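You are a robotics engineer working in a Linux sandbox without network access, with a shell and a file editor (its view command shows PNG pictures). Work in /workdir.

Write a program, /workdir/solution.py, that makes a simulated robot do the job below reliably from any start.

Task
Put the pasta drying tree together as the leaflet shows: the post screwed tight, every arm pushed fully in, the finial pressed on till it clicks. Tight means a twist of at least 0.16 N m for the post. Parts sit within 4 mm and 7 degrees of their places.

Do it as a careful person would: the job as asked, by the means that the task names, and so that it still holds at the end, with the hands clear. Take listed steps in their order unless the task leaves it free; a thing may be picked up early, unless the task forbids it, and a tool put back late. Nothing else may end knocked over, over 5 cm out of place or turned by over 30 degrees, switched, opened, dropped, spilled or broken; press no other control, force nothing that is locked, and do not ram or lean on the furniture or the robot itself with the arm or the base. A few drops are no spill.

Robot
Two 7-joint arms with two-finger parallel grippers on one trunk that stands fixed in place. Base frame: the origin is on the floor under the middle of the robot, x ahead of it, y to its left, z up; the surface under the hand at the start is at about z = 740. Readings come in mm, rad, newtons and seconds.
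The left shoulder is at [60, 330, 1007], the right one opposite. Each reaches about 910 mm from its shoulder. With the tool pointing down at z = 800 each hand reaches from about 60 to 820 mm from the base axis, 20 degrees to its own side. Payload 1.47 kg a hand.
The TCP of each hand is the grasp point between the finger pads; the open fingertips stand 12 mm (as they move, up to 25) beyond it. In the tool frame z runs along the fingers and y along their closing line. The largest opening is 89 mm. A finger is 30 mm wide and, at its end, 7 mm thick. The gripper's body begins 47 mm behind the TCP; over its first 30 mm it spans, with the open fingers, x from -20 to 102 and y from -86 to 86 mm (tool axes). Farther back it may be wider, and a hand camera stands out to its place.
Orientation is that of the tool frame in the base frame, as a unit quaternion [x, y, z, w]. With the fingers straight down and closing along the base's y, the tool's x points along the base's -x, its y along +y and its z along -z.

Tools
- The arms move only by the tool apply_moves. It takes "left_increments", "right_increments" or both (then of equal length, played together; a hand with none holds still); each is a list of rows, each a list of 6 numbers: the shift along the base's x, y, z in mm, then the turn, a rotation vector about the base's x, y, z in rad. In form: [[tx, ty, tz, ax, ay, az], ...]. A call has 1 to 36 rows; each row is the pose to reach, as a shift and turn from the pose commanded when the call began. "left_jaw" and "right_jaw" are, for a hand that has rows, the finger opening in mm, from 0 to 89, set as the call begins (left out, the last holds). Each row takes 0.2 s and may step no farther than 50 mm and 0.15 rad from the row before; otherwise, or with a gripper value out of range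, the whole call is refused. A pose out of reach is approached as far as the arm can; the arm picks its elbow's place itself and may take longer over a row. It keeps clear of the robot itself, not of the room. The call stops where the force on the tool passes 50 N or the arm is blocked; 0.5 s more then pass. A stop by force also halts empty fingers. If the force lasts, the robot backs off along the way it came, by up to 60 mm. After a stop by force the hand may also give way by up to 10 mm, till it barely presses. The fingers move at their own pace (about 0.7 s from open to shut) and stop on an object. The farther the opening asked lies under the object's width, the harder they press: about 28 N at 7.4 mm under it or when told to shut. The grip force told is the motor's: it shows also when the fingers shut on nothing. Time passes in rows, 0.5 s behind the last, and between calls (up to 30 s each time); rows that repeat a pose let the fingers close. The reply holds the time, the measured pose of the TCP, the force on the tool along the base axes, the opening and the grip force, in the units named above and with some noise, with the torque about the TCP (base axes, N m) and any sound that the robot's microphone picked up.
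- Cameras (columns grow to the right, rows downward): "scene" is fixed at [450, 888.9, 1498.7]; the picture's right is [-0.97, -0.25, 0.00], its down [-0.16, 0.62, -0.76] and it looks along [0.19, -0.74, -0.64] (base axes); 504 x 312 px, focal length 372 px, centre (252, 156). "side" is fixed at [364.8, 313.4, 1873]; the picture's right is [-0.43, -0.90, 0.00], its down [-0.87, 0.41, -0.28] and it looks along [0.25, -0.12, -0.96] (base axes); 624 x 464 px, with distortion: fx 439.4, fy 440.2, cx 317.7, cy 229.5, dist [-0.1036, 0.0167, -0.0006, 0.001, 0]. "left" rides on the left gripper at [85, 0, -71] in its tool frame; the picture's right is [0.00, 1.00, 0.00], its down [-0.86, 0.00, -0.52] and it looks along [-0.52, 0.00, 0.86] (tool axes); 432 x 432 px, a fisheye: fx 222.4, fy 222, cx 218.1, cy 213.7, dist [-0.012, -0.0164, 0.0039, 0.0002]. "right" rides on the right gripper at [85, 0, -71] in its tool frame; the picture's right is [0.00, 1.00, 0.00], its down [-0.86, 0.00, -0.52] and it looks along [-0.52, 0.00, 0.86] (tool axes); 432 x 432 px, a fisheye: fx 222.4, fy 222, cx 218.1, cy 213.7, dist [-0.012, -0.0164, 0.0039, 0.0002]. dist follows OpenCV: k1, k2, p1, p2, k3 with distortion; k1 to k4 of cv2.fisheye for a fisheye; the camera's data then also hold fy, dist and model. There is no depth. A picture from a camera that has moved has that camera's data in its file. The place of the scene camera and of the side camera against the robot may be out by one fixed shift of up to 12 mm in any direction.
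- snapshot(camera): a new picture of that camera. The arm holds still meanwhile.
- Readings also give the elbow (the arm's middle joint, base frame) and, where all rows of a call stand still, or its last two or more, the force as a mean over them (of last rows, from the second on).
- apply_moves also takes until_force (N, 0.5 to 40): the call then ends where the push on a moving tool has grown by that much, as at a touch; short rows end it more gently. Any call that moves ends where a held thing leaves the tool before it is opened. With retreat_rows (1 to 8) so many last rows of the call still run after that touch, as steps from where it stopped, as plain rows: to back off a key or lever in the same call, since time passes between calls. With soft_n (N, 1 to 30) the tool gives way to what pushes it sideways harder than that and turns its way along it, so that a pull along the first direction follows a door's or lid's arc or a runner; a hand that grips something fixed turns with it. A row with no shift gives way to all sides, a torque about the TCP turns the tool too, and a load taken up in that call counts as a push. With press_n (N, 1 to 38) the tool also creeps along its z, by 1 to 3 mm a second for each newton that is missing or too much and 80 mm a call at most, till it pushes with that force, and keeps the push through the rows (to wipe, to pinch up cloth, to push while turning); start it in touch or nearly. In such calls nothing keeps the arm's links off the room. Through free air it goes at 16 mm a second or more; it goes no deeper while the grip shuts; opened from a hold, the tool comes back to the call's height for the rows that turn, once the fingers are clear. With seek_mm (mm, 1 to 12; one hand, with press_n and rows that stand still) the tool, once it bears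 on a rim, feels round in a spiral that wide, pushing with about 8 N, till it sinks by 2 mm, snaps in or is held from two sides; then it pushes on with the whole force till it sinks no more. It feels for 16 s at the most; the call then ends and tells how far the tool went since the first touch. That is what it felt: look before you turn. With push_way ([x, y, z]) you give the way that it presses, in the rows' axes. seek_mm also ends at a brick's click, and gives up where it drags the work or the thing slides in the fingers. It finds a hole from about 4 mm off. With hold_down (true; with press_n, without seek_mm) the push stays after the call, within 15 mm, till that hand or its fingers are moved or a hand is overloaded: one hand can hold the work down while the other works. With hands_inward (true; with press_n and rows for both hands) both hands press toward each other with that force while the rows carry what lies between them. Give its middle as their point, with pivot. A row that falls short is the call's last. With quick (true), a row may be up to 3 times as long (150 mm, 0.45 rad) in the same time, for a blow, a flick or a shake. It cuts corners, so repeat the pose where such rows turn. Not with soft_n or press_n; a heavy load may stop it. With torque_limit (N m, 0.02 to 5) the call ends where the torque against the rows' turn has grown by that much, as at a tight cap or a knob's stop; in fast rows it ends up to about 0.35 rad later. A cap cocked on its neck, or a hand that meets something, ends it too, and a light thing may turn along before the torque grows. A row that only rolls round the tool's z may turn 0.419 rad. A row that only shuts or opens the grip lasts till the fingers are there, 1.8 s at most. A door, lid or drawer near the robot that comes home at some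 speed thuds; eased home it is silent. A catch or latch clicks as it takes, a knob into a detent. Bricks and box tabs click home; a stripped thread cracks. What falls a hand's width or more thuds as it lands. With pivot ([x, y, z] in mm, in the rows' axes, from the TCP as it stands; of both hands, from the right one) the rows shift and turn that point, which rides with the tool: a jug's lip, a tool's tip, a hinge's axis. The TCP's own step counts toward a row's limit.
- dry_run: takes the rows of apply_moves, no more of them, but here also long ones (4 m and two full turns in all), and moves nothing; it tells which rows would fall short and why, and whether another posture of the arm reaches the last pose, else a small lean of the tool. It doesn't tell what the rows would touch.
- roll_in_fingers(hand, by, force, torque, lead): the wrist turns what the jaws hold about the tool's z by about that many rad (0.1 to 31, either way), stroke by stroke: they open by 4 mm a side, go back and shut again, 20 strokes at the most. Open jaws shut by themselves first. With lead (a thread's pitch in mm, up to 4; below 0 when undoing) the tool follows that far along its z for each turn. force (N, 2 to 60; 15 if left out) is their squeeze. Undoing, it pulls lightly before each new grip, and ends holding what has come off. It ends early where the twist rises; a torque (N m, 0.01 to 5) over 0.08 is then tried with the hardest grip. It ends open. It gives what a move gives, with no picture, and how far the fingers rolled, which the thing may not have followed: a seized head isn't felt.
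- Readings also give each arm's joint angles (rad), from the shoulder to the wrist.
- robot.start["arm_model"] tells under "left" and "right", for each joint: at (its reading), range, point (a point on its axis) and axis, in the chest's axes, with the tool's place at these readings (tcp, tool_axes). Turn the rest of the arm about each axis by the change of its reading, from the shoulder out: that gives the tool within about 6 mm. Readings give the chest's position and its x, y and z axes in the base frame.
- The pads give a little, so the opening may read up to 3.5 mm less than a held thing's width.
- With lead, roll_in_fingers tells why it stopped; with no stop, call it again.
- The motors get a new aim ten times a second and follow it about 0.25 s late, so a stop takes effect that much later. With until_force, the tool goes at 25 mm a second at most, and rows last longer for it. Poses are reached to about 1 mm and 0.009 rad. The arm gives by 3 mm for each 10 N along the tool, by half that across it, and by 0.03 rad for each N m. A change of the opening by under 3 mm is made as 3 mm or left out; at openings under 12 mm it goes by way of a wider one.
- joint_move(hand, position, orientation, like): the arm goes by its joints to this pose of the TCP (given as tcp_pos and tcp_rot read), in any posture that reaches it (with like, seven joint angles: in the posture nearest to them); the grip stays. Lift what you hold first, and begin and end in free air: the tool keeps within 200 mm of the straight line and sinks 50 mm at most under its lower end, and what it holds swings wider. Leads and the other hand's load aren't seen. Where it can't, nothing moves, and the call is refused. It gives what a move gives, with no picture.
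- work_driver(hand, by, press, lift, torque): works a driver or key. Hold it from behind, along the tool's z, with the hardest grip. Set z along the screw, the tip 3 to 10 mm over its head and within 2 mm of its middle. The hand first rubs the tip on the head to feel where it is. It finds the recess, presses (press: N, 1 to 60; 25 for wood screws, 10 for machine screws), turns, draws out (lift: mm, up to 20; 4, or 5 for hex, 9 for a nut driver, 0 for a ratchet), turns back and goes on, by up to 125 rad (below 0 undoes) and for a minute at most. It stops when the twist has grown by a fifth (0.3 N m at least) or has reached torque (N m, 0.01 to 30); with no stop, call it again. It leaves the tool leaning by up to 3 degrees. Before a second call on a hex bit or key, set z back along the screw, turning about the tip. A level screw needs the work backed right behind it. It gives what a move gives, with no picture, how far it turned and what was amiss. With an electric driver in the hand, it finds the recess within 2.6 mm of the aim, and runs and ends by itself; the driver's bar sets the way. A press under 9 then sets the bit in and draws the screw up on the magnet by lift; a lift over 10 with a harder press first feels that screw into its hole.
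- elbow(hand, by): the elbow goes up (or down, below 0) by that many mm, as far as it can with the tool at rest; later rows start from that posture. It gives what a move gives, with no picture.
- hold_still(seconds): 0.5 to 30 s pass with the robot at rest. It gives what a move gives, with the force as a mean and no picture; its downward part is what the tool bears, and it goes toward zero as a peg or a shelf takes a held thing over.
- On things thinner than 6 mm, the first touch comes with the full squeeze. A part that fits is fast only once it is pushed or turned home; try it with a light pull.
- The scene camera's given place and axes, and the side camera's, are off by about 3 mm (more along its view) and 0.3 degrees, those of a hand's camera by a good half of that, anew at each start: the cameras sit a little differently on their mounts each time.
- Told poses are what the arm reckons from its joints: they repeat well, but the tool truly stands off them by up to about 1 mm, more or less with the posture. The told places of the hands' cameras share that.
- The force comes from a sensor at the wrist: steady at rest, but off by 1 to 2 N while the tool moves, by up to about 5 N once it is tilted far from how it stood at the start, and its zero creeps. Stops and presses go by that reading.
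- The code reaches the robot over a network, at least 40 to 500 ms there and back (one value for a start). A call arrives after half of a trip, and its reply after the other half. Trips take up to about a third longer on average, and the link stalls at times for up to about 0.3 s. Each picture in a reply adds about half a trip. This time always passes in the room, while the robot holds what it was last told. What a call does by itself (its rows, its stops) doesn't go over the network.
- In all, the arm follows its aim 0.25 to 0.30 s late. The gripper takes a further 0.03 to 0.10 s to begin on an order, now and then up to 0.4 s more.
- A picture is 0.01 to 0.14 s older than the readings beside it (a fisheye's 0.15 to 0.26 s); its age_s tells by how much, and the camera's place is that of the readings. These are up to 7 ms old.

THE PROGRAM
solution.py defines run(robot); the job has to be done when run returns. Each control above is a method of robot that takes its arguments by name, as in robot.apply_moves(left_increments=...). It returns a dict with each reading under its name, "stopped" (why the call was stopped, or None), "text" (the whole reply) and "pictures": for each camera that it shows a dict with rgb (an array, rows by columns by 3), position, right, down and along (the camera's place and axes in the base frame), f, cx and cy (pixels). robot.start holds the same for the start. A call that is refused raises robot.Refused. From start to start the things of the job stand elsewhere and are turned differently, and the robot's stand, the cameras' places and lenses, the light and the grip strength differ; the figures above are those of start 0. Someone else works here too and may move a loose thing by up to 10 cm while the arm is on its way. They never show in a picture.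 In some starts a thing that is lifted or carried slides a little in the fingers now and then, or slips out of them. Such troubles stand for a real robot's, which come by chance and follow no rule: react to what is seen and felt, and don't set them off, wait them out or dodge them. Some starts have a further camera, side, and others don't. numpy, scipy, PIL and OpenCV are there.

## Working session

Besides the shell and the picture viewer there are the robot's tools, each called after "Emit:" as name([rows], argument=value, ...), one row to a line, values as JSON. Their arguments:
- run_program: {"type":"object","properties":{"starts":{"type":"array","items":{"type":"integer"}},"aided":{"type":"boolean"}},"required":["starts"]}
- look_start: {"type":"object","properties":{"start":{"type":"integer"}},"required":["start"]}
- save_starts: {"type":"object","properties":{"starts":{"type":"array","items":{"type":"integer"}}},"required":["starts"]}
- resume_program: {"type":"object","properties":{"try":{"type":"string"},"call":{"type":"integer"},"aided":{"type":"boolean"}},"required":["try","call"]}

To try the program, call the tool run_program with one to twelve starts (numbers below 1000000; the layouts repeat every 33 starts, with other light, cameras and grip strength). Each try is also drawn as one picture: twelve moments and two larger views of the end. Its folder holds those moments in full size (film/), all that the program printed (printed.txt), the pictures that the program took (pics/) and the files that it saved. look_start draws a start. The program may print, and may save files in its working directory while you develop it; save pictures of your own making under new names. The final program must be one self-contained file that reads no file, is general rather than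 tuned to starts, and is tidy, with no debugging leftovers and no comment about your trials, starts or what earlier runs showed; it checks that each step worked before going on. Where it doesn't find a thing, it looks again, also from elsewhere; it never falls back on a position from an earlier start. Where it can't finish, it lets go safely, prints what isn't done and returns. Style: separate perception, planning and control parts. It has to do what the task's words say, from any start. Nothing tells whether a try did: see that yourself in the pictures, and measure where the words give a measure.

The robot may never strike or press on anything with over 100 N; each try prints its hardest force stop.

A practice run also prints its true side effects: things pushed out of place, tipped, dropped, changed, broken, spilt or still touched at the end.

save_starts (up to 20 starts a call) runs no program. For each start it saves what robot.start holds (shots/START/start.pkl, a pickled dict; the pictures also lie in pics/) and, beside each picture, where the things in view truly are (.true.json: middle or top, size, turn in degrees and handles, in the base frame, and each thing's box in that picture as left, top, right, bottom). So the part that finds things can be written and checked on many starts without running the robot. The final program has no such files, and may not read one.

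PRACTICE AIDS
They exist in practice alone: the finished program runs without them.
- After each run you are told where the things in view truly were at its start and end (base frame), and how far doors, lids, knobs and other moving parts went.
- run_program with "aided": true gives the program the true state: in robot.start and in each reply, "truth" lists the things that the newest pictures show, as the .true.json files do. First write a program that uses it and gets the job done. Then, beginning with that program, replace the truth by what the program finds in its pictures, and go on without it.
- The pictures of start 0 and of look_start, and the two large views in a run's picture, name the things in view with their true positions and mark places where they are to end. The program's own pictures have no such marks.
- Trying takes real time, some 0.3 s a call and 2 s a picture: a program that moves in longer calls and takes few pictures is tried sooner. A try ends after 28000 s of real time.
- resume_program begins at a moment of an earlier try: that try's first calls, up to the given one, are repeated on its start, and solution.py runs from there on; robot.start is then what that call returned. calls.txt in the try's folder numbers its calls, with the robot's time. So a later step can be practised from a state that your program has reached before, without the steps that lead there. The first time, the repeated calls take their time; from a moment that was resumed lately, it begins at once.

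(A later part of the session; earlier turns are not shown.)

```bash
cd /workdir; cat src/b_perception.py
```

```text
# =============================================================================
# Perception
# =============================================================================

class View:
    """One picture: its projection, its colour classes, and what is hidden in it."""

    def __init__(self, picture, mount_error=0.0):
        left, _, right = np.linalg.svd(np.array([picture[key] for key in ("right", "down", "along")], float))
        self.axes = left @ right
        self.position = np.array(picture["position"], float) + mount_error
        self.focal = np.array([picture["f"], picture.get("fy", picture["f"])])
        self.centre = np.array([picture["cx"], picture["cy"]]) - 0.5
        self.fisheye = picture.get("model") == "fisheye"
        self.dist = np.array(picture.get("dist", np.zeros(5)), float)
        rgb = picture["rgb"].astype(np.float32) + 2
        self.clear = np.ones(rgb.shape[:2], np.float32)
        if self.fisheye:
            rows, columns = np.indices(self.clear.shape)
            self.clear[np.hypot(columns - self.centre[0], rows - self.centre[1]) > 1.1 * self.focal[0]] = 0
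        self.maps = self.colour_maps(rgb)

    @staticmethod
    def colour_maps(rgb):
        """Colour measures relative to the table, which is the greenest large thing in view."""
        smooth = cv2.GaussianBlur(rgb, (0, 0), 0.7)
        tint = np.log(smooth[..., ::2] / smooth[..., 1:2])
        lit = (smooth[..., 1] > 35) & (smooth.max(-1) < 250)
        tints, greens = tint[lit][::5], smooth[lit][::5, 1]
        like = tints.sum(1) <= np.percentile(tints.sum(1), 15)
        for _ in range(4):
            table = np.median(tints[like], 0)
            distance = length(tints - table)
            like = distance <= max(0.08, distance.min())
        table_green = np.median(greens[like])
        red, blue = np.moveaxis(tint - table, -1, 0)
        light = np.log(smooth[..., 1] / table_green)
        warm = red - blue
        dark = ramp(warm, 0.4, 0.6) * ramp(light, -0.3, -0.6) * ramp(red, 0.25, 0.4)
        ground = ramp(warm, 0.28, 0.14) * ramp(red, 0.13, 0.07)
        maps = {
            "pale": ramp(warm, 0.14, 0.28) * ramp(red, 0.07, 0.15) * ramp(light, -1.3, -0.9) * (1 - dark),
            "dark": dark,
            "around pale": ground,
            "around dark": 1 - dark,
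            "table": ground * ramp(blue, 0.16, 0.09),
            "white": ramp(light, 0.15, 0.35) * ramp(warm, 0.2, 0.1) * ramp(red, 0.02, 0.08),
            "warmth": (rgb[..., 0] - rgb[..., 2] * np.exp(table[0] - table[1])) / table_green,
            "gloom": -rgb.mean(-1) / table_green,
            "shade": -np.log(rgb.mean(-1) + 4),
        }
        return {name: image.astype(np.float32) for name, image in maps.items()}

    def project(self, points):
        x, y, z = np.moveaxis((points - self.position) @ self.axes.T, -1, 0)
        k = self.dist
        if self.fisheye:
            off = np.hypot(x, y) + 1e-9
            angle = np.minimum(np.arctan2(off, z), 1.5)
            a2 = angle * angle
            scale = angle * (1 + a2 * (k[0] + a2 * (k[1] + a2 * (k[2] + a2 * k[3])))) / off
            x, y = x * scale, y * scale
        else:
            x, y = x / np.maximum(z, 1), y / np.maximum(z, 1)
            r2 = np.minimum(x * x + y * y, 1.5)
            scale = 1 + r2 * (k[0] + r2 * (k[1] + r2 * k[4]))
            x, y = (x * scale + 2 * k[2] * x * y + k[3] * (r2 + 2 * x * x),
                    y * scale + 2 * k[3] * x * y + k[2] * (r2 + 2 * y * y))
        return np.stack([x, y], -1) * self.focal + self.centre

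    def read(self, name, pixels):
        """A colour measure at these pixels, and whether each of them is in sight."""
        flat = pixels.reshape(-1, 2).astype(np.float32)
        grid = np.resize(flat, (len(flat) // 1024 + 1, 1024, 2))
        value, clear = (cv2.remap(image, grid, None, cv2.INTER_LINEAR).ravel()[:len(flat)]
                        for image in (self.maps[name], self.clear))
        return value.reshape(pixels.shape[:-1]), clear.reshape(pixels.shape[:-1]) > 0.99

    def pixel_size(self, points):
        return length(points - self.position) / self.focal[0]

    def hide_balls(self, balls):
        distances = length(balls[:, :3] - self.position)
        ahead = (balls[:, :3] - self.position) @ self.axes[2] > 0
        for ball, distance in zip(balls[ahead], distances[ahead]):
            if distance > ball[3]:
                radius = self.focal[0] * np.arcsin(ball[3] / distance) + 2
                cv2.circle(self.clear, tuple(int(v) for v in self.project(ball[:3])), int(radius), 0, -1)

    def hide(self, clouds):
        for cloud in clouds:
            loop = np.round(self.project(self.outline(cloud))).astype(np.int32)
            cv2.fillPoly(self.clear, [loop], 0)
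            cv2.polylines(self.clear, [loop], True, 0, 3)

    def outline(self, cloud):
        """Points on the contour of a convex piece, in order and about three pixels apart."""
        rays = unit(cloud - self.position)
        middle = unit(rays.mean(0))
        local = rays @ frame(middle, self.axes[1])
        flat = local[:, :2] / np.maximum(local[:, 2:], 0.05)
        hull = cv2.convexHull(flat.astype(np.float32), returnPoints=False)[:, 0]
        hull = np.append(hull, hull[0])
        run = np.append(0, np.cumsum(length(np.diff(rays[hull], axis=0)))) * self.focal[0]
        stops = np.linspace(0, run[-1], max(24, int(run[-1] / 3)), endpoint=False)
        return np.column_stack([np.interp(stops, run, column) for column in cloud[hull].T])

    def normals(self, loop):
        """The pixels of a closed contour and its outward normals in the picture."""
        pixels = self.project(loop)
        along = unit(np.roll(pixels, -1, 0) - np.roll(pixels, 1, 0))
        normals = along[:, ::-1] * (1, -1)
        return pixels, normals * np.sign(np.sum(normals * (pixels - pixels.mean(0))))

    def contour(self, clouds):
        """Points and normals of the common contour of several convex pieces."""
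        loops = [self.outline(cloud) for cloud in clouds]
        polygons = [self.project(loop).astype(np.float32) for loop in loops]
        points, normals = [], []
        for index, loop in enumerate(loops):
            pixels, outward = self.normals(loop)
            free = [all(cv2.pointPolygonTest(polygon, tuple(pixel), False) < 0
                        for other, polygon in enumerate(polygons) if other != index)
                    for pixel in pixels + 1.5 * outward]
            points.append(loop[free])
            normals.append(outward[free])
        return np.vstack(points), np.vstack(normals)

    def edges(self, name, points, normals, reach, least):
        """How far along each normal a measure drops; whether it does; whether that is in sight."""
        steps = np.arange(-reach - 2.5, reach + 2.6, 0.5)
        pixels = self.project(points)
        along = normals[:, None, ::-1] * (1, -1)
        line = pixels[:, None] + steps[:, None] * normals[:, None]
        value, clear = self.read(name, np.stack([line - along, line, line + along]))
        value, clear = value.mean(0), clear.all(0)
        drop = value[:, 3:-7] - value[:, 7:-3]
        usable = clear[:, :-10] & clear[:, 5:-5] & clear[:, 10:]
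        best = np.argmax(drop * usable * np.exp(-0.5 * (steps[5:-5] / reach) ** 2), 1)
        rows = np.arange(len(points))
        window = best[:, None] + np.arange(11)
        slope = np.maximum(-np.diff(value[rows[:, None], window]), 0) ** 2 + 1e-12
        offsets = (slope * (steps[window[:, 1:]] - 0.25)).sum(1) / slope.sum(1)
        in_sight = usable[:, usable.shape[1] // 2]
        return offsets, in_sight & usable[rows, best] & (drop[rows, best] > least), in_sight


def freedom(shifts=(), turns=()):
    """The ways in which a fit may move a thing: vectors as long as the spread expected."""
    return np.array([np.append(v, np.zeros(3)) for v in shifts] + [np.append(np.zeros(3), v) for v in turns])


def align(views, contour, pivot, ways, measure="warmth", least=0.06, reaches=(7, 4, 2.5, 2.5)):
    """Move a contour onto the edges in the views.

    contour(view, rotation, shift) gives its points and normals after a rigid move.
    Returns the move, the share of the contour in sight that lies on edges, and their count.
    """
    amounts = np.zeros(len(ways))

    def move():
        step = amounts @ ways
        rotation = turn(step[3:])
        return rotation, pivot + step[:3] - rotation @ pivot

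    for reach in reaches:
        slopes, errors, in_sight = [], [], 0
        for view in views:
            points, normals = contour(view, *move())
            offsets, found, seen = view.edges(measure, points, normals, reach, least)
            in_sight += seen.sum()
            points, normals = points[found], normals[found]
            drift = ways[:, None, :3] + np.cross(ways[:, None, 3:], points - pivot)
            flow = (view.project(points + 1e-3 * drift) - view.project(points)) / 1e-3
            slopes.append((flow * normals).sum(-1).T)
            errors.append(offsets[found])
        slopes, errors = np.vstack(slopes), np.concatenate(errors)
        step = np.zeros(len(ways))
        for scale in np.geomspace(reach, max(0.5, reach / 6), 8):
            weights = 2 / (1 + ((errors - slopes @ step) / scale) ** 2) ** 2
            step = np.linalg.solve(slopes.T * weights @ slopes + np.eye(len(ways)),
                                   slopes.T * weights @ errors - amounts)
        amounts += step
    agreeing = int((np.abs(errors - slopes @ step) < 1.2).sum())
    return *move(), agreeing / max(in_sight, 1), agreeing


def fit_part(views, shape, pose, ways, pivot=None, reaches=(7, 4, 2.5, 2.5)):
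    """A part's pose refined on its outline, and the share of the outline that bears it out."""
    pivot = pose.point(shape.length / 2) if pivot is None else pivot
    rotation, shift, share, count = align(
        views, lambda view, *move: view.contour(shape.clouds(pose.moved(*move))), pivot, ways, reaches=reaches)
    return pose.moved(rotation, shift), share if count >= 10 else 0.0


def fit_resting(views, shape, pose):
    """Refine a part that keeps its height and its slope."""
    return fit_part(views, shape, pose, freedom([10 * X, 10 * Y], [] if pose.upright else [0.15 * UP]))


def find_mount_error(pictures):
    """How far a hand's camera sits from its told place, in the tool frame, from the fingers' outline.

    pictures: (picture, tool rotation, tool position, opening) of an empty, wide open hand.
    """
    views, clouds = [], {}
    for picture, rotation, position, opening in pictures:
        view = View(picture)
        view.position, view.axes = rotation.T @ (view.position - position), view.axes @ rotation
        tip, inner = fingertip(opening), opening / 2 + 0.35
        corners = np.array(list(itertools.product((-FINGER_WIDTH / 2, FINGER_WIDTH / 2),
                                                  (inner, inner + FINGER_THICKNESS), (tip - 30, tip))))
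        views.append(view)
        clouds[view] = [corners, corners * (1, -1, 1)]

    def contour(view, _, shift):
        points, normals = view.contour([cloud + shift for cloud in clouds[view]])
        keep = points[:, 2] - shift[2] > np.where(points[:, 0] - shift[0] < 0, -8, 6)
        return points[keep], normals[keep]

    _, shift, share, _ = align(views, contour, np.zeros(3), freedom(3 * np.eye(3)), "gloom", 0.1,
                               reaches=(12, 8, 4, 2.5, 2.5))
    return -shift, share


def match(views, shape, middles, axes):
    """How well the colours bear out a part at each of many poses: 1 at best."""
    slender = shape.length > 3 * shape.radius
    half = shape.length / 2
    stations = np.linspace(-half + 5, half - 5, 8) if slender else np.zeros(1)
    angles = np.linspace(0, np.pi, 5 if slender else 9)[1:-1]
    total, weight, most = 0.0, 1e-6, 0.0
    for view in views:
        sight = unit(middles - view.position)
        across = unit(np.cross(axes, sight))
        ahead, cap = np.cross(sight, across), np.cross(axes, across)
        cap *= np.sign((cap * ahead).sum(-1, keepdims=True))
        rim, outward, depth = [], [], []
        for station, side in itertools.product(stations, (-1, 1)):
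            radius = shape.radius_at(half + station)
            rim.append(middles + station * axes + side * radius * across)
            outward.append(side * across)
            depth.append(min(radius, 9))
        for angle, end in itertools.product(angles, (-1, 1)):
            radius = shape.radius_at(half + end * (half - 5))
            rim.append(middles + end * (half - 2) * axes
                       + radius * (np.cos(angle) * across + end * np.sin(angle) * cap))
            outward.append(np.cos(angle) * across + end * np.sin(angle) * ahead)
            depth.append(min(radius, 9))
        rim, outward = np.array(rim), np.array(outward)
        gap = 4 + 1.5 * view.pixel_size(middles)[:, None]
        inner, inner_seen = view.read(shape.colour, view.project(rim - np.array(depth)[:, None, None] * outward))
        outer, outer_seen = view.read("around " + shape.colour, view.project(rim + gap * outward))
        score = ((inner * inner_seen).sum(0) / (inner_seen.sum(0) + 0.3)
                 * (outer * outer_seen).sum(0) / (outer_seen.sum(0) + 0.3))
        seen = (inner_seen & outer_seen).mean(0)
        total, weight, most = total + score * seen ** 2, weight + seen ** 2, np.maximum(most, seen)
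    return total / weight * ramp(most, 0.2, 0.55)


def search(views, shape, spots, height, lying, count=1):
    """The best poses, with their scores, of a part whose middle is at this height over one of the spots."""
    middles = np.column_stack([spots, np.full(len(spots), height)])
    coloured = np.zeros(len(middles), bool)
    for view in views:
        value, seen = view.read(shape.colour, view.project(middles))
        coloured |= seen & (value > 0.5)
    headings = np.radians(np.arange(0, 180 if shape is DOWEL else 360, 6.0)) if lying else np.zeros(1)
    middles = middles[coloured]

    def scores(points, turns):
        return match(views, shape, points, level(turns) if lying else np.tile(UP, (len(points), 1)))

    found = []
    if len(middles):
        rough = np.array([scores(middles, np.full(len(middles), heading)) for heading in headings])
        best, best_heading = rough.max(0), headings[rough.argmax(0)]
        nudges = np.array(list(itertools.product((-3, -1.5, 0, 1.5, 3), (-3, -1.5, 0, 1.5, 3), (0,),
                                                 (-0.06, -0.03, 0, 0.03, 0.06) if lying else (0,))))
        while len(found) < count + 2 and best.max() > 0.15:
            index = best.argmax()
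            points, turns = middles[index] + nudges[:, :3], best_heading[index] + nudges[:, 3]
            fine = scores(points, turns)
            pick = np.argmax(fine - 0.002 * length(nudges))
            axis = level(turns[pick]) if lying else UP
            found.append((float(fine[pick]), Pose(points[pick] - shape.length / 2 * axis, axis)))
            offsets = middles - points[pick]
            along = np.clip(offsets @ axis, -shape.length / 2, shape.length / 2)
            best[length(offsets - along[:, None] * axis) < shape.radius + 8] = 0
    return sorted(found, key=lambda item: -item[0])[:count]


def grid(x_range, y_range, step):
    return np.stack(np.meshgrid(np.arange(*x_range, step), np.arange(*y_range, step), indexing="ij"), -1)


def find_parts(views, shape, spots, height, lying, count=1):
    """Poses of a part, best first, with a score; its middle is at this height over one of the spots."""
    found = []
    for score, pose in search(views, shape, spots, height, lying, count):
        if score > 0.4:
            pose, share = fit_resting(views, shape, pose)
            if share > 0.35:
                found.append((score + share, pose))
    return sorted(found, key=lambda item: -item[0])


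def find_table_edges(views):
    """The table's front edge and the wall behind it, as x at y = 0, and their common slope dx/dy."""
    spots = grid((200, 1300), (-360, 361), 6.0)
    points = np.concatenate([spots, np.full(spots.shape[:2] + (1,), TABLE)], -1)
    votes = seen_by = 0
    for view in views:
        value, seen = view.read("table", view.project(points))
        votes, seen_by = votes + value * seen, seen_by + seen
    bare = cv2.blur((votes / np.maximum(seen_by, 1)).astype(np.float32), (1, 3)) > 0.45
    seen = cv2.erode((seen_by > 0).astype(np.uint8), np.ones((7, 1))) > 0
    rises = np.diff(bare.astype(int), axis=0) * seen[1:]
    edges = []
    for slope in np.linspace(-0.15, 0.15, 31):
        bins = np.round((spots[1:, :, 0] - 3 - slope * spots[1:, :, 1]) / 6).astype(int)
        counts = np.convolve(np.bincount(bins.ravel(), rises.ravel()), (0.7, 1, 0.7), "same")
        xs = 6.0 * np.arange(len(counts))
        front, back = np.argmax(counts * (xs < 600)), np.argmax(-counts * (xs > 750))
        edges.append((counts[front] - counts[back], xs[front], xs[back], slope))
    return max(edges)[1:]


def find_leaflet(views):
    """The middle of the leaflet's lower front edge and the heading toward its back, or None."""
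    spots = grid((550, 1000), (-600, 601), 6.0).reshape(-1, 2)
    middles = np.column_stack([spots, np.full(len(spots), TABLE)])
    half, lean = LEAFLET_WIDTH / 2, LEAFLET_LEAN / LEAFLET_HEIGHT
    across = np.linspace(-half + 12, half - 12, 13)
    sheet = np.array([(lean * z, y, z) for y in across for z in (10, 30)])
    before = np.array([(-12, y, 0) for y in across])
    beside = np.array([(lean * 8, y, 8) for y in (-half - 14, half + 14)])

    def whiteness(points):
        readings = [view.read("white", view.project(points)) for view in views]
        return sum(value * seen for value, seen in readings) / (sum(seen for _, seen in readings) + 0.05)

    middles = middles[(whiteness(middles + (5, 0, 10)) > 0.4) & (whiteness(middles - 15 * X) < 0.6)]
    best = (0.3, None)
    for heading in np.radians(np.arange(-25, 25.1, 1.5)) if len(middles) else ():
        on, front, ends = (whiteness(middles[:, None] + probes @ turn(heading * UP).T).mean(1)
                           for probes in (sheet, before, beside))
        score = on * (1 - front) * (1 - 0.9 * ends)
        if score.max() > best[0]:
            best = (score.max(), (middles[score.argmax()], heading))
    return best[1]


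def head_surface(pose, angles, heights):
    """Points on the upright head, and the surface's normals there."""
    normals = level(angles) @ turn_onto(UP, pose.axis).T
    return pose.point(heights) + HEAD.radius * normals, normals


def find_hole_pattern(view, pose):
    """The heading of the head's lowest hole, and how far it stands out from the other headings."""
    step = np.radians(2.5)
    angles, heights = np.meshgrid(np.arange(144) * step, np.arange(18.0, 160.0))
    points, normals = head_surface(pose, angles, heights)
    shade, seen = view.read("shade", view.project(points))
    seen &= (unit(view.position - points) * normals).sum(-1) > 0.25
    shade = np.ma.array(shade, mask=~seen)
    # The grain runs lengthwise, so each line of the surface is measured against its own trend.
    shade -= np.ma.median(shade, 0)
    trend = np.ma.median(shade, 1)
    rows = ~np.ma.getmaskarray(trend)
    if rows.sum() < 30:
        return 0.0, 0.0
    shade -= np.polyval(np.polyfit(heights[rows, 0], trend[rows], 2), heights)
    marked = ramp(np.abs(shade.filled(0)), 0.1, 0.3) - 0.35 * seen
    mouths = np.zeros(angles.shape)
    for height, angle in zip(HOLE_HEIGHTS, HOLE_ANGLES):
        mouths += np.hypot(heights - height, HEAD.radius * wrap(angles - angle)) < HOLE_RADIUS
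    scores = np.array([(marked * np.roll(mouths, index, 1)).sum() for index in range(144)])
    best = scores.argmax()
    others = scores[np.abs(wrap((np.arange(144) - best) * step)) > 0.5]
    return best * step, (scores[best] - max(others.max(), 0)) / (mouths.sum() / 8)


def fit_hole(view, pose, hole, heading):
    """A hole's heading and rise against its expected height, from the upper edge of its mouth."""
    around = np.linspace(0, 2 * np.pi, 48, endpoint=False)
    mouth, _ = head_surface(pose, heading + np.arcsin(HOLE_RADIUS * np.cos(around) / HEAD.radius),
                            HOLE_HEIGHTS[hole] + HOLE_RADIUS * np.sin(around))
    upper = np.sin(around) > 0.1

    def contour(view, rotation, shift):
        loop = mouth @ rotation.T + shift
        return loop[upper], view.normals(loop)[1][upper]

    pivot = pose.point(HOLE_HEIGHTS[hole])
    rotation, shift, share, count = align([view], contour, pivot, freedom([1.5 * UP], [0.15 * pose.axis]),
                                          "shade", 0.08, reaches=(6, 4, 2.5, 2.5))
    rise = (rotation @ pivot + shift - pivot)[2]
    return heading + turn_vector(rotation) @ pose.axis, rise, share if count >= 10 else 0.0
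```

```bash
cd /workdir; cat src/c_planning.py
```

```text
# =============================================================================
# Planning
# =============================================================================

class Arm:
    """One arm's kinematics, for many postures at once."""

    def __init__(self, start, side):
        model = start["arm_model"][side]
        chest, origin = np.array(start["chest axes"], float).T, np.array(start["chest position"], float)
        self.zero = np.array(model["at"], float)
        self.low, self.high = np.array(model["range"], float).T + [[0.15], [-0.15]]
        self.low[3] = 0.62                                  # short of a straight elbow
        self.points = np.array(model["point"]) @ chest.T + origin
        self.axes = unit(np.array(model["axis"]) @ chest.T)
        self.tcp = chest @ model["tcp"] + origin
        self.tool = Rotation.from_matrix(chest @ np.array(model["tool_axes"]).T).as_matrix()
        self.shoulder = self.points[1]
        self.roll_sign = np.sign(self.axes[6] @ self.tool[:, 2])

    def forward(self, joints):
        """Tool rotations and positions, and the joints' points and axes."""
        change = joints - self.zero
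        rotation, shift = np.tile(np.eye(3), (len(joints), 1, 1)), np.zeros((len(joints), 3))
        points, axes = [], []
        for point, axis, angle in zip(self.points, self.axes, change.T[:, :, None, None]):
            points.append(rotation @ point + shift)
            axes.append(rotation @ axis)
            skew = np.cross(np.eye(3), axis)
            rotation = rotation @ (np.eye(3) + np.sin(angle) * skew + (1 - np.cos(angle)) * (skew @ skew))
            shift = points[-1] - rotation @ point
        return rotation @ self.tool, rotation @ self.tcp + shift, np.stack(points, 1), np.stack(axes, 1)

    def solve(self, joints, rotations, positions, steps):
        """Follow tool poses with the least joint motion, as the robot does; also tells which got there."""
        for _ in range(steps):
            rotation, position, points, axes = self.forward(joints)
            error = np.hstack([(positions - position) / 300, turn_vector(rotations @ rotation.swapaxes(1, 2))])
            reached = length(error) < 0.005
            if reached.all():
                break
            slopes = np.concatenate([np.cross(axes, position[:, None] - points) / 300, axes], 2)
            change = (slopes @ np.linalg.solve(slopes.swapaxes(1, 2) @ slopes + 2e-3 * np.eye(6),
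                                               error[..., None]))[..., 0]
            joints = joints + change / np.maximum(1, np.abs(change).max(1, keepdims=True) / 0.45)
        return joints, reached

    def strain(self, joints):
        """How awkward postures are; infinite beyond the joints' ranges."""
        room = np.minimum(joints - self.low, self.high - joints)
        cost = 1.5 * (ramp(room, 0.4, 0) ** 2).sum(1) + np.abs(joints) @ (0.05, 0, 0.25, 0, 0.15, 0, 0)
        return np.where(room.min(1) > 0, cost, np.inf)

    def postures(self, rotations, positions):
        """For each tool pose, a few elbow-up postures that take it, and whether they do."""
        bearing = heading_of(positions - 200 * rotations[..., 2] - self.shoulder) * self.axes[0, 2]
        seeds = np.array([(-0.6 * swing, 0.3, swing, 1.5, 0, 1.2, 0) for swing in (0, -0.7, 0.7)])
        joints = (seeds + np.multiply.outer(bearing, np.eye(7)[0])[:, None]).reshape(-1, 7)
        rotations, positions = np.repeat(rotations, 3, 0), np.repeat(positions, 3, 0)
        local = self.forward(joints)[0].swapaxes(1, 2) @ rotations
        joints[:, 6] += self.roll_sign * np.arctan2(local[:, 1, 0] - local[:, 0, 1], local[:, 0, 0] + local[:, 1, 1])
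        joints, reached = self.solve(joints, rotations, positions, 16)
        joints[:, ::2] = wrap(joints[:, ::2])
        return joints.reshape(-1, 3, 7), reached.reshape(-1, 3)

    def balls(self, joints, tool_balls):
        """Balls in the base frame that cover the links, the hand and what it holds."""
        rotation, position, points, axes = self.forward(joints)
        shoulder, upper, elbow, wrist, flange = (points[:, index] for index in (1, 2, 3, 4, 6))
        forearm = axes[:, 4] * np.sign(((wrist - elbow) * axes[:, 4]).sum(1, keepdims=True))
        centres = [shoulder + part * (upper - shoulder) for part in (0, 0.3, 0.55, 0.8)] + [elbow]
        centres += [wrist - back * forearm for back in (280, 210, 140, 70, 0)]
        centres += [flange - back * rotation[..., 2] for back in (97, 48)]
        radii = np.tile([105.0, 90, 62, 70, 115, 70, 55, 60, 85, 85, 60, 45], (len(joints), 1))
        return np.concatenate([np.dstack([np.stack(centres, 1), radii]),
                               place_balls(tool_balls, rotation, position)], 1)


@dataclass(frozen=True, eq=False)
class Solid:
    """A box (three half sizes) or a cylinder about its z (radius, half length), with the room it needs."""
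    centre: np.ndarray
    rotation: np.ndarray
    half: tuple
    room: float

    def gap(self, balls):
        local = (balls[..., :3] - self.centre) @ self.rotation
        if len(self.half) == 2:
            local = np.stack([length(local[..., :2]), local[..., 2]], -1)
        over = np.abs(local) - self.half
        return length(np.maximum(over, 0)) + np.minimum(over.max(-1), 0) - balls[..., 3] - self.room


@dataclass(eq=False)
class Part:
    shape: Shape
    pose: Pose = None               # None while its place is not known
    state: str = "loose"            # or "held", or "fitted"
    hole: int = None                # of a fitted arm

    @property
    def middle(self):
        return self.pose.point(self.shape.length / 2)

    def solids(self, room):
        rotation = frame(self.pose.axis, Y if self.pose.upright else UP)
        return [Solid(self.pose.point((piece[0, 0] + piece[-1, 0]) / 2), rotation,
                      (piece[:, 1].max(), (piece[-1, 0] - piece[0, 0]) / 2), room)
                for piece in self.shape.pieces]


class World:
    """What is known of the table and the things on it."""

    def __init__(self):
        self.front, self.wall, self.slope = 300.0, 950.0, 0.0
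        self.leaflet = None
        self.base, self.post, self.head, self.finial = (Part(shape) for shape in (BASE, POST, HEAD, FINIAL))
        self.arms = []
        self.slots = []             # poses of arms on the rests, also of those taken since
        self.hole_heading = None    # of the lowest hole in the fitted head

    def parts(self, *states):
        return [part for part in [self.base, self.post, self.head, self.finial] + self.arms
                if part.state in states and part.pose is not None]

    def on_axis(self, z):
        return at_height(self.base.pose.foot, z)

    def place_tree(self, middle):
        """Put the base here, and with it all that is fitted to it."""
        self.base.pose = Pose(at_height(middle, TABLE), UP)
        for part, z in ((self.post, BASE_TOP), (self.head, SHOULDER), (self.finial, HEAD_TOP)):
            if part.state == "fitted":
                part.pose = Pose(self.on_axis(z), UP)
        for arm in self.arms:
            if arm.state == "fitted":
                outward = level(self.hole_heading + HOLE_ANGLES[arm.hole])
                arm.pose = Pose(self.on_axis(SHOULDER + HOLE_HEIGHTS[arm.hole]) + ARM_START * outward, outward)

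    def inside_table(self, spots):
        """How far spots are from the table's front edge and from the wall."""
        x = spots[..., 0] - self.slope * spots[..., 1]
        return np.minimum(x - self.front, self.wall - x)

    def rests(self):
        solids = []
        for slot in self.slots:
            rotation, middle = frame(UP, np.cross(UP, slot.axis)), slot.point(DOWEL.length / 2)
            solids.append(Solid(at_height(middle, TABLE), rotation, (56, 24, 5), 0.5))
            solids += [Solid(at_height(middle + side * slot.axis, TABLE), rotation, (7, 24, 21), 1.5)
                       for side in (-56, 56)]
        return solids

    def furniture(self):
        solids = [Solid(np.array([self.wall + 500, 0, TABLE]), turn(-np.arctan(self.slope) * UP),
                        (500, 2000, 2000), 25)]
        if self.leaflet is not None:
            edge, heading = self.leaflet
            rise = LEAFLET_LEAN * level(heading) + LEAFLET_HEIGHT * UP
            rotation = frame(rise, level(heading + np.pi / 2))
            solids.append(Solid(edge + rise / 2 + 50 * rotation[:, 0], rotation,
                                (50, LEAFLET_WIDTH / 2, length(rise) / 2), 10))
        return solids

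    def space(self, other_arm, near=(), without=()):
        """What a hand must keep clear of; it may come close to the parts in near."""
        close = [Solid(TABLE * UP - 500 * UP, np.eye(3), (3000, 3000, 500), 1)] + self.rests()
        wary = self.furniture()
        for part in self.parts("loose", "fitted"):
            if part in near or (part.shape is DOWEL and part.state == "loose"):
                close += [] if part in without else part.solids(1 if part in near else 2.5)
            elif part not in without:
                wary += part.solids(5)
        return Space(close, wary, other_arm)


class Space:
    """Solids that may be passed closely, and solids and the other arm, which are better given a wide berth."""

    def __init__(self, close, wary, other_arm):
        self.close, self.wary, self.other_arm = close, wary, other_arm

    def gaps(self, balls):
        """The least gap of each set of balls to anything, and to the things to be wary of."""
        flat = balls.reshape(-1, 4)
        to_arm = (cdist(flat[:, :3], self.other_arm[:, :3]) - self.other_arm[:, 3]).min(1) - flat[:, 3] - 12
        wary = np.minimum(self.least_gap(self.wary, flat), to_arm).reshape(balls.shape[:-1]).min(-1)
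        return np.minimum(wary, self.least_gap(self.close, flat).reshape(balls.shape[:-1]).min(-1)), wary

    @staticmethod
    def least_gap(solids, balls, far=60.0):
        least = np.full(len(balls), far)
        for solid in solids:
            near = length(balls[:, :3] - solid.centre) - balls[:, 3] < length(solid.half) + solid.room + far
            least[near] = np.minimum(least[near], solid.gap(balls[near]))
        return least


@dataclass(frozen=True, eq=False)
class Path:
    """Tool poses to go through in order, and the posture in which to begin."""
    cost: float
    index: int
    rotations: np.ndarray
    positions: np.ndarray
    joints: np.ndarray


def choose_path(arm, now, space, tool_balls, rotations, positions, costs):
    """The best of many ways through tool poses (ways, poses, ...) that is in reach and clear, or None."""
    if rotations.ndim == 3:
        rotations = np.repeat(rotations[:, None], positions.shape[1], 1)
    index = np.flatnonzero(length(positions - 247 * rotations[..., 2] - arm.shoulder).max(1) < 715)
    if not len(index):
        return None
    gaps, berths = space.gaps(place_balls(tool_balls, rotations[index], positions[index]))
    costs = (costs[index] + ramp(berths.min(1), 30, 0))[gaps.min(1) > 0]
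    index = index[gaps.min(1) > 0]
    if not len(index):
        return None
    first, reached = arm.postures(rotations[index, 0], positions[index, 0])
    index, costs, first = (np.repeat(index, 3)[reached.ravel()], np.repeat(costs, 3)[reached.ravel()],
                           first[reached])
    joints, strain = first, np.zeros(len(first))
    for step in range(positions.shape[1]):
        if len(index):
            joints, reached = arm.solve(joints, rotations[index, step], positions[index, step], 10)
            gaps, berths = space.gaps(arm.balls(joints, tool_balls[:0]))
            strain = np.maximum(strain, arm.strain(joints) + ramp(berths, 40, 0))
            keep = reached & (gaps > 0) & np.isfinite(strain)
            index, costs, first, joints, strain = (a[keep] for a in (index, costs, first, joints, strain))
    if not len(index):
        return None
    costs = costs + strain + 0.06 * np.abs(first - now).sum(1)
    best = costs.argmin()
    return Path(costs[best], index[best], rotations[index[best]], positions[index[best]], first[best])


def plan_travel(arm, start, goal, space, tool_balls, floor, home, rng):
    """Postures that lead from one posture to another in straight, clear joint moves, or None.

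    The hand stays over the floor height, or over the lower of its two ends.
    """
    ends = np.array([start, goal])
    end_balls = arm.balls(ends, tool_balls)
    end_gaps = space.gaps(end_balls)[0]
    floor = min(floor, (end_balls[..., 2] - end_balls[..., 3]).min()) - 20

    def clear(a, b):
        joints = np.linspace(a, b, int(np.abs(b - a) @ (40, 40, 30, 30, 20, 20, 8)) + 3)
        balls = arm.balls(joints, tool_balls)
        needed = np.minimum(25, (end_gaps - 3 + 50 * cdist(joints, ends)).min(1))
        return (space.gaps(balls)[0] > needed).all() and (balls[..., 2] - balls[..., 3]).min() > floor

    if clear(start, goal):
        return split_travel(arm, [start, goal])
    blends = start + np.multiply.outer(np.linspace(0, 1, 5), goal - start)
    rotations, positions = arm.forward(blends)[:2]
    inward = unit((arm.shoulder - positions) * (1, 1, 0))
    nodes = [ends, [home], blends[rng.integers(5, size=30)] + rng.normal(0, 0.35, (30, 7))]
    for up, back in ((70, 0), (60, 70), (160, 60), (160, 170), (280, 150)):
        joints, reached = arm.solve(blends, rotations, positions + up * UP + back * inward, 12)
        nodes.append(joints[reached])
    nodes = np.vstack(nodes)
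    usable = (space.gaps(arm.balls(nodes, tool_balls))[0] > 20) & np.isfinite(arm.strain(nodes))
    nodes = np.vstack([ends, nodes[2:][usable[2:]]])
    costs = cdist(nodes, nodes, "chebyshev") + 0.3 * cdist(nodes, nodes) + 0.5
    queue, reached = [(0.0, 0.0, [0])], set()
    while queue:
        _, cost, route = heapq.heappop(queue)
        if route[-1] in reached or (len(route) > 1 and not clear(*nodes[route[-2:]])):
            continue
        if route[-1] == 1:
            return split_travel(arm, nodes[route])
        reached.add(route[-1])
        for node in set(range(len(nodes))) - reached:
            so_far = cost + costs[route[-1], node]
            heapq.heappush(queue, (so_far + costs[node, 1] * (node != 1), so_far, route + [node]))
    return None


def split_travel(arm, postures):
    """The same joint path in pieces that each keep near a straight line, as a joint move must."""
    pieces = []
    for a, b in zip(postures[:-1], postures[1:]):
        track = arm.forward(np.linspace(a, b, 15))[1]
        stray = length(track - np.linspace(track[0], track[-1], 15)).max()
        if stray > 130 or track[:, 2].min() < track[[0, -1], 2].min() - 30:
            pieces += split_travel(arm, [a, (a + b) / 2, b])
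        else:
            pieces.append(b)
    return pieces


@dataclass(frozen=True)
class Hold:
    """A way to take a part between the pads."""
    along: float        # where on its axis
    width: float        # how thick it is there
    opening: float      # of the jaws on the way in
    tilt: float         # of the hand, in degrees
    drop: float         # how far the pads' lowest corner is under that place
    sense: int = 0      # of a lying part: whether the camera is toward its top (1) or its foot (-1)
    skew: float = 0.0   # of the jaws against a lying part, which turns as they shut
    cost: float = 0.0

    def pad_point(self):
        """The point of the tool that goes onto the part's axis."""
        sine, cosine = abs(np.sin(np.radians(self.tilt))), np.cos(np.radians(self.tilt))
        inward = min(FINGER_WIDTH / 2, self.drop / (2 * sine + 1e-9))
        return np.array([np.sign(self.tilt) * (inward - FINGER_WIDTH / 2), 0,
                         fingertip(self.width) - (self.drop - inward * sine) / cosine])

    def in_hand(self):
        """The part's pose in the tool frame, once it is held."""
        rotation = pointing(0.0, np.radians(self.tilt))
        axis = rotation.T @ (self.sense * X if self.sense else UP)
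        return Pose(self.pad_point() - self.along * axis, axis)

    def tool_poses(self, pose):
        """The rotations and positions of the tool that give this hold, and what each costs."""
        if self.sense:
            rolls = np.radians([0, -8, 8, -16, 16, -24, 24])
            plain = pointing(heading_of(self.sense * pose.axis), np.radians(self.tilt))
            rotations = turn(self.skew * UP) @ turn(np.outer(rolls, pose.axis)) @ plain
            costs = 3 * np.abs(rolls)
        else:
            rotations = pointing(np.radians(np.arange(0, 360, 15.0))[:, None].ravel(), np.radians(self.tilt))
            costs = np.zeros(len(rotations))
        return rotations, pose.point(self.along) - rotations @ self.pad_point(), costs + self.cost


def holds_for(part, purpose):
    """Ways to take a part as it stands or lies, cheapest first: to "fit" it or only to "shift" it."""
    shape, holds = part.shape, []
    if shape is BASE:
        holds = [Hold(36, 8, 30, tilt, 7.5, cost=abs(tilt) / 30) for tilt in (0, 12, 24, -15)]
    elif shape is DOWEL and purpose == "fit":
        holds = [Hold(80 - 26 * sense, 12, 28, tilt, drop, sense, cost=abs(tilt - 45) / 20 + (11 - drop) / 4)
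                 for tilt in (45, 35, 55) for drop in (11, 8) for sense in (1, -1)]
    elif shape is DOWEL:
        drop = 9 if part.middle[2] > REST_HEIGHT - 4 > part.middle[2] - 8 else 3.5
        holds = [Hold(80 + off, 12, 28, tilt, drop, sense, cost=abs(tilt) / 15 + abs(off) / 30)
                 for tilt in (0, 10, -10, 25) for off in (0, -25, 25, -68, 68) for sense in (1, -1)]
    elif part.pose.upright:
        along, width = {POST: (102, 42), HEAD: (144, 42), FINIAL: (20, 32)}[shape]
        drop = 14 if shape is HEAD else 11
        holds = [Hold(along, width, width + 24, tilt, drop, cost=abs(tilt - 5) / 45)
                 for tilt in (0, 15, -15, 30, 45, -35, 58)]
    else:
        along, width = {POST: (55, 36), HEAD: (95, 42), FINIAL: (20, 32)}[shape]
        drops = (11,) if shape is FINIAL else (15, 10)
        if purpose == "fit":
            holds = [Hold(along, width, width + 26, tilt, drop, -int(np.sign(tilt)),
                          cost=abs(tilt - 45) / 60 + (drops[0] - drop) / 8)
                     for tilt in (45, 32, 58, -22) for drop in drops]
        else:
            holds = [Hold(along, width, 86 if skew else width + 26, tilt, drop, sense, skew,
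                          cost=tilt / 60 + (drops[0] - drop) / 8 + 2 * abs(skew))
                     for tilt in (0, 25, 45, 60) for drop in drops for sense in (1, -1)
                     for skew in (0, -0.3, 0.3, -0.55, 0.55)]
    return sorted(holds, key=lambda hold: hold.cost)


def way_back(rotations):
    """The direction in which a hand leaves a grasp: in the plane of its pads, between up and backward."""
    closing = rotations[..., 1]
    return unit(unit(UP - closing * closing[..., 2:]) - rotations[..., 2])


def tool_pose(in_hand, pose, closing):
    """The tool's rotation and position that give a held part this pose, its jaws along closing."""
    rotation = frame(pose.axis, closing) @ frame(in_hand.axis, Y).T
    return rotation, pose.foot - rotation @ in_hand.foot


def approach(rotations, positions, backs, rise):
    """Ways down to tool poses from points that much higher, back along these directions."""
    fractions = np.array([1, 0.5, 0.2, 0])[:, None]
    return rotations, positions[:, None] + fractions * (rise * backs / backs[..., 2:])[..., None, :]


def plan_site(world, shoulders):
    """Where the base should stand so that both hands reach over it, and the parts in its way there."""
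    start = world.base.pose.foot[:2]
    sites = np.vstack([start, grid((380, 680), (-220, 221), 10.0).reshape(-1, 2)])
    reach = cdist(sites, shoulders[:, :2]).max(1)
    overhang = np.maximum(BASE.radius + 5 - world.inside_table(sites), 0)
    shift = length(sites - start)
    costs = ((np.maximum(reach - 585, 0) / 22) ** 2 + overhang / 6 + 2 * ramp(sites[:, 0], 470, 400)
             + 1.2 * (shift > 0) + shift / 400 + 100 * (reach > 636) + 100 * (overhang > 45))
    track = start + np.linspace(0, 1, 16)[:, None, None] * (sites - start)
    discs = np.concatenate([track, np.broadcast_to((TABLE + 15, BASE.radius), track.shape)], -1)

    def gaps(solids):
        return np.min([solid.gap(discs) for solid in solids], 0)

    def hits(solids):
        gap = gaps(solids)
        return gap.min(0) < np.minimum(10, gap[0] - 1)

    arms = [solid for arm in world.arms if arm.state == "loose" for solid in arm.solids(0)]
    costs += 100 * hits(world.furniture() + world.rests() + arms)
    if arms:
        costs += 2 * ramp(gaps(arms)[-1], 70, 0)
    blocked = {part: hits(part.solids(0)) for part in world.parts("loose") if part.shape in (POST, HEAD, FINIAL)}
    if world.finial in blocked:
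        blocked[world.finial] |= length(sites - world.finial.middle[:2]) < 150
    best = np.argmin(costs + 2.5 * sum(blocked.values()))
    return at_height(sites[best], TABLE), [part for part in blocked if blocked[part][best]], costs[best] < 100


def free_spots(world, part, shoulder, keep_clear, count=14):
    """Places on the table where a part can be put down and taken up again, and what each costs."""
    spots = grid((300, 800), (-440, 441), 20.0).reshape(-1, 2)
    size = part.shape.radius if part.pose.upright else part.shape.length / 2
    balls = np.column_stack([spots, np.full(len(spots), TABLE + 15), np.full(len(spots), size)])
    solids = world.furniture() + world.rests() + [
        solid for other in world.parts("loose", "fitted") if other is not part for solid in other.solids(0)]
    gaps = np.min([solid.gap(balls) for solid in solids] + [world.inside_table(spots) - size - 10], 0)
    gaps = np.minimum(gaps, (cdist(spots, keep_clear[:, :2]) - keep_clear[:, 2]).min(1) - size + 20)
    costs = (length(spots - part.middle[:2]) / 500 + 1.5 * ramp(gaps, 70, 20)
             + 3 * ramp(length(spots - shoulder[:2]), 560, 760) + 100 * (gaps < 20))
    chosen = []
    for index in np.argsort(costs):
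        if costs[index] < 100 and len(chosen) < count and all(length(spots[index] - spots[chosen]) > 35):
            chosen.append(index)
    return spots[chosen], costs[chosen]
```

```bash
cd /workdir; cat src/d_control.py; cat dev/common.py
```

```text
# =============================================================================
# Control
# =============================================================================

class Setback(Exception):
    """A step did not work out; it may be tried again."""


class Hand:
    """Moves one arm, and keeps track of what its gripper holds."""

    def __init__(self, robot, side, readings):
        self.robot, self.side, self.readings = robot, side, readings
        self.arm = Arm(robot.start, side)
        self.mount_error = np.zeros(3)
        self.part = self.in_hand = self.width = None
        self.way_out = []           # tool poses that lead back to free air; empty while it is there
        self.stays = False          # whether it has to stay put while the other hand works
        rotation = pointing(0.0, np.radians(31))
        position = np.array([390, 0.88 * self.arm.shoulder[1], 1250]) - rotation @ CAMERA_IN_TOOL
        self.lookout = self.arm.postures(rotation[None], position[None])[0][0, 0]

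    def reading(self, name):
        return np.array(self.readings[f"{self.side}_{name}"], float)

    position = property(lambda self: self.reading("tcp_pos"))
    rotation = property(lambda self: Rotation.from_quat(self.reading("tcp_rot")).as_matrix())
    joints = property(lambda self: self.reading("joint angles"))
    opening = property(lambda self: float(np.clip(self.reading("gripper_width"), 0, 89)))
    force = property(lambda self: self.reading("contact_force"))
    torque = property(lambda self: self.reading("ft_torque"))
    parked = property(lambda self: np.abs(self.joints - self.lookout).max() < 0.25)

    @property
    def held_pose(self):
        return self.in_hand.moved(self.rotation, self.position)

    def tool_balls(self):
        balls = hand_balls(self.opening)
        return np.vstack([balls, part_balls(self.part.shape, self.in_hand)]) if self.part else balls

    def balls(self):
        return self.arm.balls(self.joints[None], self.tool_balls())[0]

    def call(self, control, **arguments):
        reply = getattr(self.robot, control)(**arguments)
        self.readings.update(reply)
        if self.part and self.opening < self.width - 4.5:
            part, self.part = self.part, None
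            part.state, part.pose = "loose", None
            raise Setback(f"the {part.shape.name} slipped out of the fingers")
        return reply

    def run(self, rows, jaw=None, **options):
        arguments = {f"{self.side}_increments": np.asarray(rows, float).tolist(), **options}
        if jaw is not None:
            arguments[f"{self.side}_jaw"] = float(jaw)
        return self.call("apply_moves", **arguments)

    def move(self, rotation, position, pace=1.0, jaw=None):
        """Go straight to a pose, starting and ending gently."""
        step = np.append(position - self.position, turn_vector(rotation @ self.rotation.T))
        count = int(np.clip(np.ceil(1.5 * max(length(step[:3]) / 48, length(step[3:]) / 0.145) / pace), 1, 35))
        share = np.append(np.arange(1, count + 1) / count, 1)
        reply = self.run(np.outer(share ** 2 * (3 - 2 * share), step), jaw)
        if reply["stopped"] or length(position - self.position) > 12:
            raise Setback(f"the {self.side} hand was held up ({reply['stopped'] or 'out of reach'})")

    def settle(self, rotation, position, lever):
        """Go to a pose closely enough for a point this far from the TCP."""
        for _ in range(3):
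            self.move(rotation, position)
            error = position - self.position + (rotation - self.rotation) @ lever
            if length(error) < 0.35:
                break

    def shift(self, vector):
        self.run([np.append(vector, np.zeros(3))])

    def feel(self, vector, force, step=5.0, last=0.0):
        """Move until a touch, slowly over the last stretch; tells whether it touched."""
        distance = length(vector)
        brisk = max(distance - last, 0)
        stops = np.append(np.linspace(0, brisk, min(int(np.ceil(brisk / step)), 24) + 1)[1:],
                          np.linspace(brisk, distance, min(int(np.ceil(distance - brisk)), 11) + 1)[1:])
        rows = np.outer(np.append(stops, distance), np.append(unit(vector), np.zeros(3)))
        return bool(self.run(rows, until_force=force)["stopped"])

    def press(self, way, force, **options):
        return self.run(np.zeros((4, 6)), press_n=force, push_way=list(map(float, way)), **options)

    def roll(self, angle, step=0.4, **options):
        """Turn about the vertical through the TCP, with the tool pointing straight down."""
        count = int(np.clip(np.ceil(abs(angle) / step), 1, 35))
        return self.run(np.outer(np.append(np.arange(1, count + 1), count) * angle / count, np.append(0 * UP, UP)),
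                        **options)

    def roll_room(self, direction):
        """How far the wrist can still roll counterclockwise (1) or clockwise (-1), seen from above."""
        wrist = self.joints[6]
        room = wrist - self.arm.low[6] if direction * self.arm.roll_sign > 0 else self.arm.high[6] - wrist
        return room - 0.12

    def set_jaw(self, opening):
        if abs(self.opening - opening) >= 3:
            self.run(np.zeros((1, 6)), opening)

    def grip(self, width):
        """Shut the jaws; tells whether they stopped on something that wide."""
        self.run(np.zeros((1, 6)), 0)
        for _ in range(4):
            if self.opening < width + 1.5:
                break
            self.run(np.zeros((1, 6)))
        return width - 4 < self.opening < width + 2.5

    def release(self, opening):
        self.part = None
        self.set_jaw(opening)
        for _ in range(3):
            if self.opening < opening - 4:
                self.run(np.zeros((1, 6)), opening)

    def withdraw(self):
        """Go back to free air the way it came."""
        self.stays = False
        while self.way_out:
            self.move(*self.way_out.pop())

    def go_by_joints(self, joints):
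        rotation, position = (value[0] for value in self.arm.forward(joints[None])[:2])
        reply = self.call("joint_move", hand=self.side, position=position.tolist(), like=joints.tolist(),
                          orientation=Rotation.from_matrix(rotation).as_quat().tolist())
        if reply["stopped"]:
            raise Setback(f"the {self.side} arm was held up ({reply['stopped']})")

    def picture(self):
        return self.robot.snapshot(camera=self.side)["pictures"][self.side]


import os,sys,json,pickle,glob,time
import numpy as np
from PIL import Image
np.set_printoptions(precision=2,suppress=True,linewidth=200)
import types
S=types.ModuleType('S'); sys.modules['S']=S
for f in sorted(glob.glob('/workdir/src/[a-e]_*.py')): exec(compile(open(f).read(),f,'exec'),S.__dict__)
globals().update({k:v for k,v in S.__dict__.items() if not k.startswith('__')})
def start(s): return pickle.load(open(f'/workdir/shots/{s}/start.pkl','rb'))
def things(s):
    T={}
    for f in sorted(glob.glob(f'/workdir/shots/{s}/pics/*.true.json')):
        for t in json.load(open(f))['things']: T[(t['name'],tuple(t['centre']))]=t
    return list(T.values())
def tool(d,h): return Rotation.from_quat(d[h+'_tcp_rot']).as_matrix(),np.array(d[h+'_tcp_pos'],float)
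def pic(f):
    f=f.replace('.png',''); p=json.load(open(f+'.json')); p['rgb']=np.array(Image.open(f+'.png').convert('RGB')); return p
NAMES={'round tree base':BASE,'post':POST,'drilled head':HEAD,'ball finial':FINIAL,'dowel arm':DOWEL}
def tpose(t):
    sh=NAMES[t['name']]; c=np.array(t['centre'],float)
    if t['tilt']<10 and sh is not DOWEL: return Pose(at_height(c,t['foot_top_z'][0]),UP)
    a=level(np.radians(t['yaw'])); return Pose(c-a*sh.length/2,a)
def overlay(rgb,v,items,size=120,sc=3,gain=1.3,at=None):
    im=cv2.resize(np.clip(rgb*gain,0,255).astype(np.uint8),None,fx=sc,fy=sc,interpolation=cv2.INTER_CUBIC)
    for (shp,q,col) in items:
        P,N=v.contour(shp.clouds(q))
        for u in v.project(P): cv2.circle(im,tuple(((u+.5)*sc-.5).round().astype(int).tolist()),1,col,-1)
    if size is None: return im
    shp,q,_=items[0]; c=(v.project(q.point(shp.length/2) if at is None else at)*sc).astype(int); h=size*sc//2
    im=np.pad(im,((h,h),(h,h),(0,0))); c=np.clip(c,0,[im.shape[1]-2*h,im.shape[0]-2*h]); return im[c[1]:c[1]+2*h,c[0]:c[0]+2*h]
def sheet(ims,nc,out='/workdir/v/m.png'):
    h=max(i.shape[0] for i in ims); w=max(i.shape[1] for i in ims); M=np.zeros((h*((len(ims)+nc-1)//nc),w*nc,3),np.uint8)
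    for k,i in enumerate(ims): M[k//nc*h:k//nc*h+i.shape[0],k%nc*w:k%nc*w+i.shape[1]]=i
    Image.fromarray(M).save(out)
def handview(d,h,P=None):
    P=P or d['pictures'][h]; R,p=tool(d,h); e,sh=find_mount_error([(P,R,p,88.7)])
    v=View(P,R@e); v.hide_balls(place_balls(np.vstack([finger_balls(88.7),BODY_BALLS]),R,p)); return v
```

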